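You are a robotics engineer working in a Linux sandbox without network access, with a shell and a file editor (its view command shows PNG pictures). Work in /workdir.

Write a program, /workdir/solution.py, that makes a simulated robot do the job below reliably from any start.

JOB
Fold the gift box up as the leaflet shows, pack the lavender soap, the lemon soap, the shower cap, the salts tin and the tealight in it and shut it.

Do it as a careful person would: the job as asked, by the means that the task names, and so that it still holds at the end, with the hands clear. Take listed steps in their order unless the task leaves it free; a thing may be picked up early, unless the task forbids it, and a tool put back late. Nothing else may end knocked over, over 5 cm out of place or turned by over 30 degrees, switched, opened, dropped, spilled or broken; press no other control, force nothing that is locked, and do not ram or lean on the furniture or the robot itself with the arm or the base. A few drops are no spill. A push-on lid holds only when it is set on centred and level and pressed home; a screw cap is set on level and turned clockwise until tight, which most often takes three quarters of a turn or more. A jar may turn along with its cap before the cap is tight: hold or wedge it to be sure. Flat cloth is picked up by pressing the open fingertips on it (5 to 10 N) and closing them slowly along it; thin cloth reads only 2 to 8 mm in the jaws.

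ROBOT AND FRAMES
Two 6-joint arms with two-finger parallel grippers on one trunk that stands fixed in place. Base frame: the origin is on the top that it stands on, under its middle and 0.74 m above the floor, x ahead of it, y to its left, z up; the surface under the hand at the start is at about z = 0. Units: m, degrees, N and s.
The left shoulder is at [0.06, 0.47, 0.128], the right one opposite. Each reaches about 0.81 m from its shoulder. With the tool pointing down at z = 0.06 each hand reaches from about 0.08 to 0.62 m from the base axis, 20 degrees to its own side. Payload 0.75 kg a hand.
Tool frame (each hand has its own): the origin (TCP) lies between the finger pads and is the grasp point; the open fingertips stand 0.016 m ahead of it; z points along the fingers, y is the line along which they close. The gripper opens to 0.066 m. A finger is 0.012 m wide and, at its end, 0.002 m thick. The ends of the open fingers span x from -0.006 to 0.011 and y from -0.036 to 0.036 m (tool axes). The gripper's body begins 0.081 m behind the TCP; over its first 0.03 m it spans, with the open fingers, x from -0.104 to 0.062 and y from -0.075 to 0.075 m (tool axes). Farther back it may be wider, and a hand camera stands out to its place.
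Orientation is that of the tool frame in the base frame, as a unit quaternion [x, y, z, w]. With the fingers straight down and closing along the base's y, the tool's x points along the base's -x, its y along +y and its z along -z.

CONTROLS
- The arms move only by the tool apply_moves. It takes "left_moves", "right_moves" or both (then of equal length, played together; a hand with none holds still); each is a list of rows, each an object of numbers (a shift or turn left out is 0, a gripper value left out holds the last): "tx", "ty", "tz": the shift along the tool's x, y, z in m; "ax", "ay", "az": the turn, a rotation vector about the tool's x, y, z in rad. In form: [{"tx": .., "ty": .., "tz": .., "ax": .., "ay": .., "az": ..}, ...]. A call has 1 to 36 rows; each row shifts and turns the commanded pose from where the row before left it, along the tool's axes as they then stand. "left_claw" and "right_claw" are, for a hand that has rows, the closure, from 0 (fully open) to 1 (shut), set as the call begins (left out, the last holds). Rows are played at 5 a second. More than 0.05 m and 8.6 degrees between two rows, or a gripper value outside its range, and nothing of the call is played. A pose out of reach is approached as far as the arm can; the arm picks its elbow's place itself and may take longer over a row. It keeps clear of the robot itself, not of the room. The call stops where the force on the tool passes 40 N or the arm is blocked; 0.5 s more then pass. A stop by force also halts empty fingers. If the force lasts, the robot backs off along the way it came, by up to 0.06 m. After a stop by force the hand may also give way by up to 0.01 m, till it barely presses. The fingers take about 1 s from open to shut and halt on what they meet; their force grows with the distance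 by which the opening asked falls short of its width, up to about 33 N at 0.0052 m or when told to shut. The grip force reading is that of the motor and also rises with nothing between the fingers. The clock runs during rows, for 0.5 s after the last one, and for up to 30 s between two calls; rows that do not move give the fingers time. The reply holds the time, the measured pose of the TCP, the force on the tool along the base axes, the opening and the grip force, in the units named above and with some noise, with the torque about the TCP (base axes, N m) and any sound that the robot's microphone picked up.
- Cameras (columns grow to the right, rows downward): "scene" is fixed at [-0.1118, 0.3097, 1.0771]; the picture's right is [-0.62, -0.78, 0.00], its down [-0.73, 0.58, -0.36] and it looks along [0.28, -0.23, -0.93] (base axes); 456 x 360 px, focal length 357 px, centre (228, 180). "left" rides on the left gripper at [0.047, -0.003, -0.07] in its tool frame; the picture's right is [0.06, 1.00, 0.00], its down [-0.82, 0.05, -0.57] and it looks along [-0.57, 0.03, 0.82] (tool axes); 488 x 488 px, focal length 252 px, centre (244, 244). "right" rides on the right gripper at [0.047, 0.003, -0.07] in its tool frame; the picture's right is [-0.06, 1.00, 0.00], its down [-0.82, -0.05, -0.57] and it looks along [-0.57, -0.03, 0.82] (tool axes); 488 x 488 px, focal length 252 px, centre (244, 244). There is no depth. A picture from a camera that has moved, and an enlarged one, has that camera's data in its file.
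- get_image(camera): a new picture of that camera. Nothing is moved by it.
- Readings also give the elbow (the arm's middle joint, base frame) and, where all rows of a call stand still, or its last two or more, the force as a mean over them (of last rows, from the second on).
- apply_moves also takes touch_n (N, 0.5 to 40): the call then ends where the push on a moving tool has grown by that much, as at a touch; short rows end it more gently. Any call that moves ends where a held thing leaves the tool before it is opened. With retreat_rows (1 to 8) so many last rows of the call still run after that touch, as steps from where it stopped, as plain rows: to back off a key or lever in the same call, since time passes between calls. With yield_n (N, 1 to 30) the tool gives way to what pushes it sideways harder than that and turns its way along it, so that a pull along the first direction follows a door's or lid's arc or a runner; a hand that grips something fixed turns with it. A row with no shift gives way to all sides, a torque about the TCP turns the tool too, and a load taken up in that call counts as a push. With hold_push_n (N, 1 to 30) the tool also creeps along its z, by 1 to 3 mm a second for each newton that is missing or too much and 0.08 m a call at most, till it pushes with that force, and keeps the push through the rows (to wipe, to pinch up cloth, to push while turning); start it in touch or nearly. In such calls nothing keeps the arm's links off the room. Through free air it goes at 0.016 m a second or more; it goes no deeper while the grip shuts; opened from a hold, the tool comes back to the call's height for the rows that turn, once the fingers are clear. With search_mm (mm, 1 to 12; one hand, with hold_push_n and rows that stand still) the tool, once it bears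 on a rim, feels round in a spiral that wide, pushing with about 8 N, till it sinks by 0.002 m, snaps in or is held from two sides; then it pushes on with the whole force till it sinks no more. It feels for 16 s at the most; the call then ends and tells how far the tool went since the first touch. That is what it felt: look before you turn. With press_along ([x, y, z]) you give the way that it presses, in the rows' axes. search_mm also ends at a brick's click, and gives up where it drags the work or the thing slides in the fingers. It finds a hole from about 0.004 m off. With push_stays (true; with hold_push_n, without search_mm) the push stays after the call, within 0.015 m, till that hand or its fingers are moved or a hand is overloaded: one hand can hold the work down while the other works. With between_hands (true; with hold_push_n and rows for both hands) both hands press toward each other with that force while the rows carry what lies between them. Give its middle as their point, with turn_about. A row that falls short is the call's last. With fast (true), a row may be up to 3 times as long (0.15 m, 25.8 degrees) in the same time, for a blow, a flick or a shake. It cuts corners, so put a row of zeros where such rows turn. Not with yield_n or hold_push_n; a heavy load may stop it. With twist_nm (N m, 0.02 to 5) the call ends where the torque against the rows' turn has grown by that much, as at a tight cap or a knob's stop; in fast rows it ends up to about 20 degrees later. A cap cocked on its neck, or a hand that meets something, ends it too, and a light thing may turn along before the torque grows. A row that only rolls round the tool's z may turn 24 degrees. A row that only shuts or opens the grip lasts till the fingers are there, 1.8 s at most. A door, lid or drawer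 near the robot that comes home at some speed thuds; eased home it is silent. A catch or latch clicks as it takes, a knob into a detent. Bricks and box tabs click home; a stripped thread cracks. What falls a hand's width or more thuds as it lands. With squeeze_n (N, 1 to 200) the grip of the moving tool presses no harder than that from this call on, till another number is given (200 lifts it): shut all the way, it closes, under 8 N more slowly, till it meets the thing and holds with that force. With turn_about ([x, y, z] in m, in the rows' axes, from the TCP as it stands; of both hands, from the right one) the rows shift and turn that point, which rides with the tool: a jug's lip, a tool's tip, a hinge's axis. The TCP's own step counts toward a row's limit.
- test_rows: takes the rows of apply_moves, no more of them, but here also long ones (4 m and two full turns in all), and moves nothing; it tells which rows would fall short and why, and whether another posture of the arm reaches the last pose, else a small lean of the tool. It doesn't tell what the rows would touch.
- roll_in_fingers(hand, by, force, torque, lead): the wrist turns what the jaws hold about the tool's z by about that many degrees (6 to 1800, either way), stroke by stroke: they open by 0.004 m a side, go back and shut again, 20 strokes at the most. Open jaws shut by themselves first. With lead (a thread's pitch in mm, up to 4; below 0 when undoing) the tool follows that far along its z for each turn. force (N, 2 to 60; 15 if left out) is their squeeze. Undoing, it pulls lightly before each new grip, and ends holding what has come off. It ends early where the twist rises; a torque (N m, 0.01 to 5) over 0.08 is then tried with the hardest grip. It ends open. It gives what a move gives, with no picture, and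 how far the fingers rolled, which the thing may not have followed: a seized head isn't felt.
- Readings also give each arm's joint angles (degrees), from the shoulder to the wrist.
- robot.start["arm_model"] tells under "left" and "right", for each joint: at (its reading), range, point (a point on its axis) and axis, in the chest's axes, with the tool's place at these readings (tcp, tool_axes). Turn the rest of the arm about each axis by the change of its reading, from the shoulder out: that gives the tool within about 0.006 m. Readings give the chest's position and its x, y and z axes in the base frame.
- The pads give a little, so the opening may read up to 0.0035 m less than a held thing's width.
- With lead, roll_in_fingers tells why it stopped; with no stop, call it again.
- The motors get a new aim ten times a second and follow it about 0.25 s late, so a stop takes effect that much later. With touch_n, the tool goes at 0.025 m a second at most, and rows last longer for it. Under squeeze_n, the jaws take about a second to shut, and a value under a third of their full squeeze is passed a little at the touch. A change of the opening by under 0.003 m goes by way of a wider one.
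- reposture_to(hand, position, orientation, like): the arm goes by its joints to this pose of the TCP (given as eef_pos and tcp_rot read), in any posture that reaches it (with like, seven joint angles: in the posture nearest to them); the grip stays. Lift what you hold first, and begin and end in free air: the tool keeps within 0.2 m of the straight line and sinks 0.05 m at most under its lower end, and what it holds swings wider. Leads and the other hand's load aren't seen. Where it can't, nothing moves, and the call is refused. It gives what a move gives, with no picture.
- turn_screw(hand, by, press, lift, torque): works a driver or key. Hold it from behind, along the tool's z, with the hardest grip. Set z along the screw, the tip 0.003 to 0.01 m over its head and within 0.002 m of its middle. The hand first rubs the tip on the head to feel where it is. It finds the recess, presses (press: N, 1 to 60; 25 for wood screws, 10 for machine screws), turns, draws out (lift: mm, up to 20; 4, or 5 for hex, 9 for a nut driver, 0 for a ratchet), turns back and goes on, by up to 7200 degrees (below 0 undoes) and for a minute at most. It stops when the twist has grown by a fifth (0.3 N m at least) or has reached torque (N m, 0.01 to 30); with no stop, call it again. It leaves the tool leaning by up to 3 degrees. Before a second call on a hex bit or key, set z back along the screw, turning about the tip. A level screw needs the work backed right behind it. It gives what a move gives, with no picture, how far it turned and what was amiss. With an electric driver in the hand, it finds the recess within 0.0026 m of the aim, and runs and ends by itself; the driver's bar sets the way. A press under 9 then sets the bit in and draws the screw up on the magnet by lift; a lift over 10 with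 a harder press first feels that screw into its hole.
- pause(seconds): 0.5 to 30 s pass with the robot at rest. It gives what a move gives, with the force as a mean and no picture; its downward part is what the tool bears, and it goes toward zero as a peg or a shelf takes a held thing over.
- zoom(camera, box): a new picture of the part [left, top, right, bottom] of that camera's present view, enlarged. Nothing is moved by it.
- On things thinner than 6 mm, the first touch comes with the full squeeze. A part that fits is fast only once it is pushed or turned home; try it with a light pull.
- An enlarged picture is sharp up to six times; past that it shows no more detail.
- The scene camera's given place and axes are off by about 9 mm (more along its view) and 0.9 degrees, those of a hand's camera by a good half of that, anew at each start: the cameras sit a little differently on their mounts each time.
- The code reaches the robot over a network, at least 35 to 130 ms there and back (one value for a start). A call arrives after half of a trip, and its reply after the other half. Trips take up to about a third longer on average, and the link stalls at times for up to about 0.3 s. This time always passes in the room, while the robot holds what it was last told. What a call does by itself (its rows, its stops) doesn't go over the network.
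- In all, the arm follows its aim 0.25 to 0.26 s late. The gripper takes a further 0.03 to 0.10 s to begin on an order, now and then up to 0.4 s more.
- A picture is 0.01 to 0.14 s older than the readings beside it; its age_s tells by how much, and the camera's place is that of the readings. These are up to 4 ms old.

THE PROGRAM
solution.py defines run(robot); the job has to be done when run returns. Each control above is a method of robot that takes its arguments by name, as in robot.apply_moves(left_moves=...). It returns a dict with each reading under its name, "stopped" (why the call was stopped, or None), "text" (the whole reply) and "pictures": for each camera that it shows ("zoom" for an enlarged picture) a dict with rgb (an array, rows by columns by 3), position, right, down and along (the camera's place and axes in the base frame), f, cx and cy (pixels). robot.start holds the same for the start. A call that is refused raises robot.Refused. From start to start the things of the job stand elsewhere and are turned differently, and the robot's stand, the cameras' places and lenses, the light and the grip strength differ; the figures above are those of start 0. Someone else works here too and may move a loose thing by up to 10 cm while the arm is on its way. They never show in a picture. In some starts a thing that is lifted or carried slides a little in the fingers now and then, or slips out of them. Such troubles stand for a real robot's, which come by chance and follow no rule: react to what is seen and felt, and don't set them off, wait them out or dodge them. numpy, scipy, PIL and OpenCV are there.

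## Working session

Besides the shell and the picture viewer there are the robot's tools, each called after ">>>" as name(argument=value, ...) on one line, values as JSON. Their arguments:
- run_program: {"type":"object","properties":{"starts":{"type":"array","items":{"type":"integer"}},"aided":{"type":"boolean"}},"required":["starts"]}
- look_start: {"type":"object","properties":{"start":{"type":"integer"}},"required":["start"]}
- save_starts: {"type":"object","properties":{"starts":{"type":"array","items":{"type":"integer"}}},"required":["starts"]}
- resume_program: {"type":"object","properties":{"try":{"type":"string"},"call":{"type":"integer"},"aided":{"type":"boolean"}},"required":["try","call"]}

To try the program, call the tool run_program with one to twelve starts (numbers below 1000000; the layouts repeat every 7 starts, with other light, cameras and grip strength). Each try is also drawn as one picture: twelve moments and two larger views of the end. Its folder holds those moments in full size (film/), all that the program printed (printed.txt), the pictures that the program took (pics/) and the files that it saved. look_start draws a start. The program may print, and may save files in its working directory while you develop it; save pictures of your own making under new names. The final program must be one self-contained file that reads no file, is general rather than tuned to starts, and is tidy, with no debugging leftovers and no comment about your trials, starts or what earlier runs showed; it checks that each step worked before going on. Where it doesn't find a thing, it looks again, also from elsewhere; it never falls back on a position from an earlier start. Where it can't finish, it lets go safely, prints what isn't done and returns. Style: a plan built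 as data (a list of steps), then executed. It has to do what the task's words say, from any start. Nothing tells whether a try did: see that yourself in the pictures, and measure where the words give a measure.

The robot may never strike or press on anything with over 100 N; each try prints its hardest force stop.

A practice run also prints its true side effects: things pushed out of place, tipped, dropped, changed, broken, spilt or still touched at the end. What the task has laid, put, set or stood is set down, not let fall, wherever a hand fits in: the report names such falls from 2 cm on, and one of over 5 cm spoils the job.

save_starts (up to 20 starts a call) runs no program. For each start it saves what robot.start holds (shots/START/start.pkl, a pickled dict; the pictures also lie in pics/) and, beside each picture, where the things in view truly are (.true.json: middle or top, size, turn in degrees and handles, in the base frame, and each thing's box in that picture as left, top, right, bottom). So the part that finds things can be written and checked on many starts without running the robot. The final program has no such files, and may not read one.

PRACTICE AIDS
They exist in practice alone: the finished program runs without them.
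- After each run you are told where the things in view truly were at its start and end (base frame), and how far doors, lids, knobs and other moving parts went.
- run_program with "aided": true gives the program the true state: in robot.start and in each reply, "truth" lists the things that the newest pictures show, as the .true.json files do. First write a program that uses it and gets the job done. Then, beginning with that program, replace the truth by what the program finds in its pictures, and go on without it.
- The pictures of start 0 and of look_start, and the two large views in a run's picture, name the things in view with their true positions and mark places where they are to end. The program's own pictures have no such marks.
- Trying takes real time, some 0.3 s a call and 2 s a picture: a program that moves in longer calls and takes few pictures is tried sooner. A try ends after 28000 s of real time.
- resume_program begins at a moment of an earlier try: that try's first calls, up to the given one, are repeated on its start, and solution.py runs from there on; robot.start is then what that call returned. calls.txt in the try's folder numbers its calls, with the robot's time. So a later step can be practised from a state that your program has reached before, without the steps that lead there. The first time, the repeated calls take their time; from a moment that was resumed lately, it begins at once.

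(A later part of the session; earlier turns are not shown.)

```bash
cd /workdir; awk '/RESULT back/{f=1} f' runs/089_start41/log.txt | cut -c1-150 | tail -45
```

```text
 * 468 scene x1 0.96 box 192 -51 1 e(3 -1 1.2) 0s
  469 l t1068 at 98 207 64 err 0 1.2 0.3 F 1 0 -1 w26.2     
  470 r t1072 at -36 -31 53 err 0.9 -1.1 -2.7 F -1 -3 0 w0.0     
 * 471 left x1 0.86 box 191 -52 1 e(2 -2 0.9) 0s
PART back crease_back 471 t1072 real1415 left box 191 -52 1 e(2 -2 0.9)
  472 r t1074 at -37 -29 30 err 0.8 0.8 -0.4 F 0 2 1 w0.0     
  473 r t1075 at -36 -30 20 err 1 -0.5 -0.6 F -1 -1 9 w0.0 s0    
  474 r t1076 at -37 -30 20 err 0.9 -0.7 -0.5 F -1 1 9 w0.0 s0    
  475 l t1078 at 98 207 30 err 0.8 0.8 1.5 F 1 0 1 w26.2     
  476 l t1080 at 97 206 29 err -0.3 0.3 -0.3 F 1 -2 1 w1.9     
  477 l t1084 at 99 125 113 err 1.5 0.7 -2.7 F 0 2 -6 w1.9     
  477 r t1084 at -36 -30 21 err 1.2 -0.9 -0.5 F 0 -1 16 w0.0 s0    
  479 l t1090 at 96 180 78 err -1.5 -2.9 1.8 F -1 -4 -1 w1.9     
  480 l t1091 at 97 185 77 err -0.2 1.7 0.5 F -1 0 0 w25.8     
  481 l t1093 at 97 170 137 err -0.6 -0.7 0.5 F -1 2 -2 w25.8     
 * 482 left x1 0.91 box 191 -52 1 e(2 -3 0.9) 1s
RESULT back 20.8~1.3 0.0 lid=-0(-0.0) OK
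 * 483 scene x1 0.95 box 189 -51 1 e(0 -2 0.9) 0s
  484 r t1097 at -35 -31 56 err 0.5 -0.1 -0.3 F 0 2 -1 w0.0 s0    
  485 l t1103 at 35 346 125 err 0.3 -0.1 -1.5 F 3 -1 1 w0.0     
  486 r t1110 at -36 -30 57 err 1 0.8 -1.1 F 1 3 0 w0.0     
 * 487 left x1 0.94 box 190 -49 1 e(1 0 1.2) 0s
PART lid raise_lid 487 t1110 real1461 left box 190 -49 1 e(1 0 1.2)
  488 r t1112 at -37 -29 32 err 0.1 1.6 -0.5 F 0 2 1 w0.0     
  489 r t1113 at -37 -32 21 err 0.4 -1.3 -1.8 F -1 1 4 w0.0 s0    
  490 r t1114 at -37 -33 21 err 0.7 -2.2 -1.8 F 1 1 7 w0.0 s0    
  491 l t1117 at 36 300 71 err 1 1.1 0 F 2 2 -1 w0.0     
  491 r t1117 at -37 -33 21 err 0.9 -1.8 -2 F 0 -1 8 w0.0 s0    
  492 l t1121 at 36 65 188 err 0.6 0.8 2.4 F 0 1 1 w0.0     
  493 r t1124 at 37 -109 70 err 2 2 1 F 3 1 1 w0.0 s0    
  494 r t1125 at 36 -109 70 err 1.4 1.8 1.4 F 1 1 0 w65.9 s0    
 * 496 right x2 0.78 box 188 -56 -0 e(0 2 1.0) back=89~1(90.5) lid=90~1(9.7) 4s
  497 r t1132 at 40 -102 70 err 0.9 1.3 1 F 0 0 0 w0.4 s0    
  498 r t1134 at 39 -99 34 err 3.5 0.6 0 F -2 -3 0 w0.4 s0    
  499 l t1136 at 36 -5 117 err 0.6 1.3 3.6 F -1 1 1 w0.0     
  501 l t1146 at 35 245 165 err -0.4 1.2 -1.2 F 1 -1 -2 w0.0     
  502 r t1147 at 35 -109 69 err 0.4 1.5 -0.5 F 1 1 -1 w0.4 s0    
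  503 r t1149 at 36 -109 70 err 1 1.6 0.8 F 0 -1 -1 w65.6 s0    
 * 504 right x1 0.91 box 187 -55 1 e(-1 -3 0.8) back=86~1() lid=94~1(30.3) 1s
  505 r t1153 at 37 -110 71 err 2.1 2.1 1.9 F 1 1 0 w0.1 s0    
RESULT lid 93.5~0.7 30.3 back=86(90.5) OK
!!! The box is folded, packed and shut.
  506 r t1155 at 33 -111 138 err -1.5 1.2 -1 F 0 1 -2 w0.1 s0    
  507 l t1160 at 122 522 263 err 0.6 -0.5 0.6 F 1 1 0 w0.0     
  508 r t1165 at 107 -413 263 err -2.3 3.6 0.9 F 1 0 0 w0.1     
```

```bash
cd /workdir && ls && wc -l src/*.py && ls runs | tail -15
```

```text
dry.sh
final.py
ground.pkl
lib0.py
log.txt
mk.sh
old
pics
runs
shots
show.sh
solution.py
src
start0
sum.sh
tmp
   110 src/arm.py
   238 src/belief.py
    74 src/body.py
    89 src/card.py
   242 src/cell.py
    99 src/dev.py
   157 src/find.py
    43 src/ground.py
    34 src/item.py
   324 src/jobs.py
   159 src/kin.py
   193 src/motion.py
   299 src/ops.py
   135 src/plan.py
   354 src/stage.py
   153 src/view.py
  2703 total
087_start31
087_start32
088_start26
089_start19
089_start26
089_start33
089_start34
089_start35
089_start36
089_start37
089_start38
089_start39
089_start40
089_start41
089_start42
```

```bash
cd /workdir && cat src/cell.py src/plan.py
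```

```text
# ---------------------------------------------------------------- the robot with its eyes
# Places of the left hand, the heading of its camera, and its lean, from which the table is looked over.
OUTLOOKS = [((0.32, 0.29, 0.315), 180, -14), ((0.22, 0.24, 0.32), -90, 0),
            ((0.15, 0.22, 0.32), 0, 0), ((0.29, 0.13, 0.315), 90, -10)]
MAST = np.r_[with_radii(MAST_FOOT + np.arange(0.04, 0.9, 0.02)[:, None] * MAST_LEAN, 0.024), [(0, 0, 0.03, 0.055)]]
FEET = np.array([(*xy, 0, radius) for xy, radius in PLINTHS])


class Cell(Motion):
    """Keeps track of the box, its folds and the items."""

    def __init__(self, robot):
        super().__init__(robot)
        self.belief, self.free = Belief(robot.start), None
        self.items = {row[0]: Item(*row) for row in ITEMS}

    def shoot(self, camera):
        view = self.belief.view(camera, self.robot.get_image(camera=camera)["pictures"][camera])
        view.screens = np.concatenate([MAST] + [arm.balls for hand, arm in self.arms.items() if hand != camera])
        view.width = self.arms[camera].width if camera in SIGN else 0
        return view

    def screened(self, view):
        """A view as it is now believed to have been taken, without what the robot hides in it."""
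        self.belief.aim(view, self.belief.x)
        view.hide(view.screens)
        if view.camera in SIGN:
            view.hide_fingers(self.belief.tool(view, self.belief.x), view.width)
        return view

    def adopt(self, belief):
        box = flat(*belief.x[BOX])
        for item in self.placed():
            if self.holds(item):
                item.pose = box @ np.linalg.inv(self.box) @ item.pose
        self.belief, self.box, self.angles = belief, box, dict(zip(HINGES, belief.x[FOLDS]))
        for hand, arm in self.arms.items():
            arm.offset = belief.x[OFFSET[hand]] + belief.x[SWAY[hand]]

    def look_round(self, swing=0):
        """Views of the table from both hands and from above."""
        views = []
        for k, (place, heading, lean) in enumerate(OUTLOOKS):
            for hand, s in SIGN.items():
                way = turn(2, -s * (heading - swing)) @ X
                with contextlib.suppress(Trouble):
                    self.travel(hand, aim(vec(*place) * (1, -s, 1), leaning(way, lean), np.cross(Z, way), NONE), OPEN)
                views.append(self.shoot(hand))
            if k % 2 == 0:
                views.append(self.shoot("scene"))
        with contextlib.suppress(Trouble):
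            self.rest()
        return [self.shoot("scene")] + views

    def survey(self):
        """Find the blank, and by it the errors of cameras and joints; then the table, the items and all else."""
        unknown = np.min([np.linalg.norm(GRID - SHOULDER[hand][:2], axis=-1) for hand in SIGN], 0) > 0.22
        for arm in self.arms.values():
            unknown &= np.linalg.norm(GRID - arm.pose[:2, 3], axis=-1) > 0.08
        self.ground, views = Ground(unknown, np.where(unknown, 0.24, -1.0)), []
        for swing in (0, 20):
            views += self.look_round(swing)
            if self.find_blank(views):
                break
        else:
            raise Trouble("the blank is not to be found")
        views, middle = [self.screened(view) for view in views], self.box[:2, 3]
        table = map_table(views, middle)
        known = stamp(with_radii(apply(self.box, card_points(self.angles)), 0), 0.02) | stamp(FEET, 0)
        self.free = table & ~stamp(FEET, 0)
        for item in self.items.values():
            if item.hue is None:
                self.free &= depth(map_things(views, table, known, middle) < 0.055) > 0.02
            if self.find(item, views, self.free):
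                known |= stamp(item.balls, 0.025)
        self.ground = Ground(table, map_things(views, table, known, middle))

    def find_blank(self, views):
        for hand in SIGN:
            self.belief.sight_fingers([view for view in views if view.camera == hand], self.arms[hand].width)
        guesses = []
        for heading in (0, 90, 180, 270):
            belief = copy.deepcopy(self.belief)
            belief.x[BOX] = seek_box(views[:1], {}, vec(0.2, 0, heading), vec(0.35, 0.45, 45), self.chance)
            guesses.append(belief.after(views[:1], self.chance))
        outcome = max(guesses, key=lambda guess: guess.score).belief.after(views[1:], self.chance, True)
        if outcome.good:
            self.adopt(outcome.belief)
        return outcome.good

    def expect(self, **folds):
        """Tell what some folds have become: a likely angle and a spread for each."""
        for name, (angle, spread) in folds.items():
            self.belief.set(FOLD[name], angle, spread)
        self.adopt(self.belief)

    def lock(self, folds):
        """Tell the angles of folds that hold one another fast."""
        self.expect(**{name: (angle, 0.7) for name, angle in folds.items()})
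        self.belief.locked[[FOLD[name] for name in folds]] = True

    def doubt(self, *names):
        return max(self.belief.doubt[FOLD[name]] for name in names)

    def vantages(self, point, presses):
        """Hands and poses from which a point, given in the box frame, can be looked at."""
        part = Part([Option([pose(point) @ T @ pose(-0.15 * Z)]) for T, _ in presses], [OPEN], 0)
        free = point_gap(part.balls[:, 1], card_points(self.angles)) > 0.02
        return [(hand, self.box @ T) for hand in SIGN for T in part.keys[free & (part.costs(self, hand, self.box[None])[0] < 2), 1]]

    def visit(self, places):
        """Bring a hand to the first of some places that it gets to, with the other one out of the way; returns that hand."""
        for hand, place in places[:3]:
            with contextlib.suppress(Trouble):
                self.bring({OTHER[hand]: (fk(OTHER[hand], REST), None), hand: (place, OPEN)})
                return hand
        raise Trouble("there is no place to look from")

    def peek(self, name):
        """Look at a fold from the most telling of some handy places."""
        places = self.vantages(apply(frames(self.angles)[name], COVER[name].mean(0)), PRESSES)
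        views = {hand: self.belief.view(hand, self.robot.start["pictures"][hand]) for hand in SIGN}

        def promise(place):
            views[place[0]].q = ik(*place) - self.arms[place[0]].offset
            return -self.belief.promise(views[place[0]], FOLD[name])
        self.look(self.visit(sorted([places[k] for k in self.chance.permutation(len(places))[:14]], key=promise)))

    def measure(self, *names):
        """Look from one place after the other till these folds are known well."""
        for _ in range(3):
            if self.doubt(*names) > SURE:
                self.peek(max(names, key=self.doubt))

    def slid(self, box):
        """Tell that the box is being slid to this pose."""
        step = np.r_[(box - self.box)[:2, 3], yaw_of(np.linalg.inv(self.box) @ box)]
        self.belief.x[BOX] += 0.85 * step
        self.belief.blur(BOX, 0.2 * np.abs(step) + (0.004, 0.004, 2))
        self.adopt(self.belief)

    def look(self, camera, seek=False):
        """Bring what is believed of the box up to date; where the view does not bear it out, seek the box anew."""
        self.belief.blur(BOX, (0.002, 0.002, 0.7))
        views = [self.screened(self.shoot(camera))]
        best = self.belief.after(views, self.chance, seek)
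        if not best.good and camera in SIGN:
            views.insert(0, self.screened(self.shoot("scene")))
            best = self.belief.after(views, self.chance, seek)
        for spread, least in (((0.04, 0.04, 10), 0.7), ((0.12, 0.12, 25), 0.5)):
            if best.found < least * best.due:
                self.belief.blur(BOX, spread)
                self.belief.loosen([FOLD["back"], FOLD["lid"]], 15 * (self.angles["back"] + self.angles["lid"] > 8))
                anew = self.belief.after(views, self.chance, True)
                best = anew if anew.score > best.score + 25 else best
        self.adopt(best.belief)
        if best.found < 0.4 * best.due - 4:
            raise Moved("the box is not where it was")
        return self.screened(views[-1])

    def confirm(self, hand, box):
        """Before a hand goes down: make sure that the box still lies where the move was planned for."""
        card = card_points(self.angles)
        self.look(hand)
        if not close_to(box, self.box, 0.02, 6) or np.linalg.norm(card_points(self.angles) - card, axis=1).max() > 0.045:
            raise Moved("the box has moved")

    def find(self, item, views, allowed):
        """Seek an item on the allowed cells; tell whether it was found."""
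        others = self.item_balls(item)
        found, quality = seek_item(views, item, allowed & ~stamp(others, 0), self.chance)
        if quality > item.sure:
            item.pose = found
        return quality > item.sure

    def sees(self, item, view, spread, least=0.0):
        """Whether a view shows an item about where it is believed to be; if so its pose is put right."""
        found, quality = fit_item([view], item, item.pose, spread, self.chance)
        if quality > max(item.sure, least):
            item.pose = found
        return quality > max(item.sure, least)

    def shows_contents(self, hand):
        """Whether a hand's camera sees the colours of items inside the box."""
        view = self.screened(self.shoot(hand))
        uv = view.project(apply(self.box, np.mgrid[-0.085:0.085:0.004, -0.07:0.085:0.004, 0.023:0.024].reshape(3, -1).T))
        return sum((sample(likeness(view, item) * view.clear, uv) > 0.6).sum() for item in self.items.values() if item.hue) > 30

    def search(self, item):
        """Look for an item that is not where it was: near by from where the hands are, then all over the table."""
        if item.pose is not None:
            views = [self.screened(self.shoot(camera)) for camera in ("scene", *SIGN)]
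            if self.find(item, views, self.free & stamp(item.balls, 0.1)):
                return
        for swing in (0, 20):
            if self.find(item, [self.screened(view) for view in self.look_round(swing)], self.free):
                return
        item.pose = None
        raise Trouble("the %s is not to be found" % item.name)

    def spot(self, hand, item):
        """Make sure of an item's place with the camera of a hand that is over it."""
        view = self.screened(self.shoot(hand))
        self.belief.blur(BOX, (0.002, 0.002, 0.7))
        self.adopt(self.belief.after([view], self.chance).belief)
        if not self.sees(item, self.screened(view), (0.018, 0.018, 20, 0)):
            self.search(item)
        return view

    def take_stock(self):
        """Make sure that each item is truly to be seen where it is believed to lie."""
        view = None
        for item in self.placed():
            if view is None or not self.sees(item, view, (0.012, 0.012, 15, 0), 0.75):
                places = self.vantages(apply(np.linalg.inv(self.box), item.pose[:3, 3]), PRESSES[:4])
                places.sort(key=lambda place: np.abs(ik(*place) - self.arms[place[0]].q).max())
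                view = self.spot(self.visit(places), item)

    def grasp_seen(self, hand, item, grasp):
        """How an item sits in the fingers now."""
        view = self.look(hand)
        item.pose = self.arms[hand].pose @ np.linalg.inv(grasp)
        self.sees(item, view, (0.012, 0, 0, 0.002))
        return np.linalg.inv(item.pose) @ self.arms[hand].pose

    def review(self):
        """Check from above that the box and the loose items lie where they are believed to."""
        self.belief.loosen(FOLDS, np.where(np.abs(self.belief.x[FOLDS]) > 4, 3, 1))
        try:
            view = self.look("scene")
        except Moved:
            self.rest()
            view = self.look("scene")
        for item in self.items.values():
            if item.pose is None:
                self.search(item)
            elif not self.holds(item) and in_sight(view, item, apply(self.box, card_points(self.angles))):
                if fit_item([view], item, item.pose, (0.015, 0.015, 20, 0), self.chance)[1] < 0.5 * item.sure:
                    self.search(item)
        self.measure("back", "lid")


# ---------------------------------------------------------------- the plan
class Fold:
    """Work on a crease: how far it is bent and for how many seconds, and where folds (or their sums) must come to rest."""

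    def __init__(self, name, job, action, top, dwell, rest):
        self.name, self.job, self.action, self.top, self.dwell, self.rest = name, job, action, top, dwell, rest
        self.hinges = ",".join(rest).split(",")

    def done(self, cell):
        return cell.doubt(self.name) < SURE and all(
            low < sum(cell.angles[name] for name in names.split(",")) < high for names, (low, high) in self.rest.items())

    def check(self, cell, upset):
        """Measure the outcome; a bad one, or one after a mishap, is measured afresh."""
        if upset or not self.done(cell):
            cell.expect(**{name: (cell.angles[name], 6 if name == "top" else 12) for name in self.hinges})
        cell.measure(self.name)


class Load:
    """An item that has to be packed."""

    def __init__(self, name):
        self.name, self.job, self.action = name, Packing, pack

    def inside(self, cell):
        return cell.items[self.name].pose is not None and cell.holds(cell.items[self.name])

    def done(self, cell):
        """It leaves room for the lid's wings and flap and for the other items; after three tries any place inside will do."""
        item = cell.items[self.name]
        if not self.inside(cell) or item.packings > 2:
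            return self.inside(cell)
        rim = apply(np.linalg.inv(cell.box) @ item.pose, item.rim)
        return (np.abs(rim[:, :2] - (0, 0.006)) < (0.085, 0.08)).all() and all(
            gap(item.balls, other.balls_at(cell.box @ other.slot)) > -0.002 for other in cell.placed() if not cell.holds(other))

    def check(self, cell, upset):
        if all(map(cell.holds, cell.placed())):
            cell.take_stock()


def any_order(cell, parts):
    return {part: part.job(cell, part) for part in parts if not part.done(cell)}


def strays_first(cell, parts):
    """What lies amiss in the box goes first, and the last part waits for all the others."""
    left = [part for part in parts if not part.done(cell)]
    return any_order(cell, [part for part in left if part.inside(cell)] or [part for part in left if part is not parts[-1]] or left)


def in_turn(cell, parts):
    """Only the part that follows the last one done."""
    left = list(itertools.takewhile(lambda part: not part.done(cell), parts[::-1]))[::-1]
    return {part: Series(*[later.job(cell, later) for later in left]) for part in left[:1]}


def each(names, job, action, top, dwell, rest):
    return [Fold(name, job, action, top, dwell, {name: rest}) for name in names]


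def lid_edges(slack):
    return (each(["wing+", "wing-"], flap_job, fold_flap, 159, 7, (86 - slack, 110 + slack))
            + each(["flap"], flap_job, fold_flap, 115, 4, (55 - 3 * slack, 85 + 3 * slack)))


# A step may lock folds at given angles, or begin by measuring its folds afresh.
Step = collections.namedtuple("Step", "title order parts locks afresh", defaults=({}, False))
WALLS = {"front": 89.5, "top": 80.6, "inner": 98.5, "side+": 90, "side-": 90, "front ear+": 89.6, "front ear-": 89.6}
PLAN = [
    Step("fold both sides up", any_order, each(["side+", "side-"], flap_job, fold_flap, 150, 11, (86.5, 101))),
    Step("turn the four ears in", any_order,
         each(["front ear+", "front ear-"], ear_job, tuck_ear, 152, 3, (70, 98))
         + each(["back ear+", "back ear-"], ear_job, tuck_ear, 165, 6, (70, 96))),
    Step("stand the front wall up and roll it over", in_turn, [
        Fold("front", stand_job, stand_front, None, 4, {"front": (35, 110), "top,inner": (44, 220)}),
        Fold("front", roll_job, roll_front, None, 0, {"front": (82, 100), "top,inner": (160, 200)})], WALLS),
    Step("fold the lid's wings and flap up", any_order, lid_edges(0)),
    Step("pack the five items", strays_first, [Load(row[0]) for row in ITEMS]),
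    Step("see that wings and flap still stand", any_order, lid_edges(2), afresh=True),
    Step("raise the back wall and shut the lid", in_turn, [
        Fold("back", back_job, crease_back, 60, 3, {"back,lid": (12, 200)}),
        Fold("lid", raise_job, raise_lid, 60, 4, {"back": (RAISED, 100), "lid": (22, 100)}),
        Fold("lid", tuck_job, tuck_lid, 112, 8, {"back": (82, 95), "back,lid": (176, 200)})]),
]
RETRIES = 14


def finished(cell, step):
    return all(part.done(cell) for part in (step.parts[-1:] if step.order is in_turn else step.parts))


def perform(cell, step):
    """Do the parts of a step, till each is seen to be done."""
    if step.afresh:
        cell.expect(**{part.name: (cell.angles[part.name], 8) for part in step.parts})
        with contextlib.suppress(Trouble):
            cell.measure(*[part.name for part in step.parts])
    tries = len(step.parts) + RETRIES
    while not finished(cell, step):
        if not tries:
            raise Trouble("it did not work in %d more tries" % RETRIES)
        tries -= 1
        part, upset = None, False
        try:
            cell.review()
            part, hands = stage(cell, step)
            part.action(hands, part)
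        except Trouble as trouble:
            print("%s: %s" % (step.title, trouble))
            upset = True
            cell.back_off()
        if part:
            with contextlib.suppress(Trouble):
                part.check(cell, upset)
        cell.caution, cell.setbacks = (0.0, 0) if part and part.done(cell) else (cell.caution, cell.setbacks + 1)
    cell.lock(step.locks)


def run(robot):
    cell, left = Cell(robot), list(PLAN)
    try:
        cell.survey()
        while left:
            perform(cell, left[0])
            left.pop(0)
        print("The box is folded, packed and shut.")
    except (Trouble, robot.Refused) as trouble:
        print("Stopped (%s). Not done: %s." % (trouble, "; ".join(step.title for step in left)))
    with contextlib.suppress(Trouble, robot.Refused):
        cell.back_off()
        cell.rest()
```

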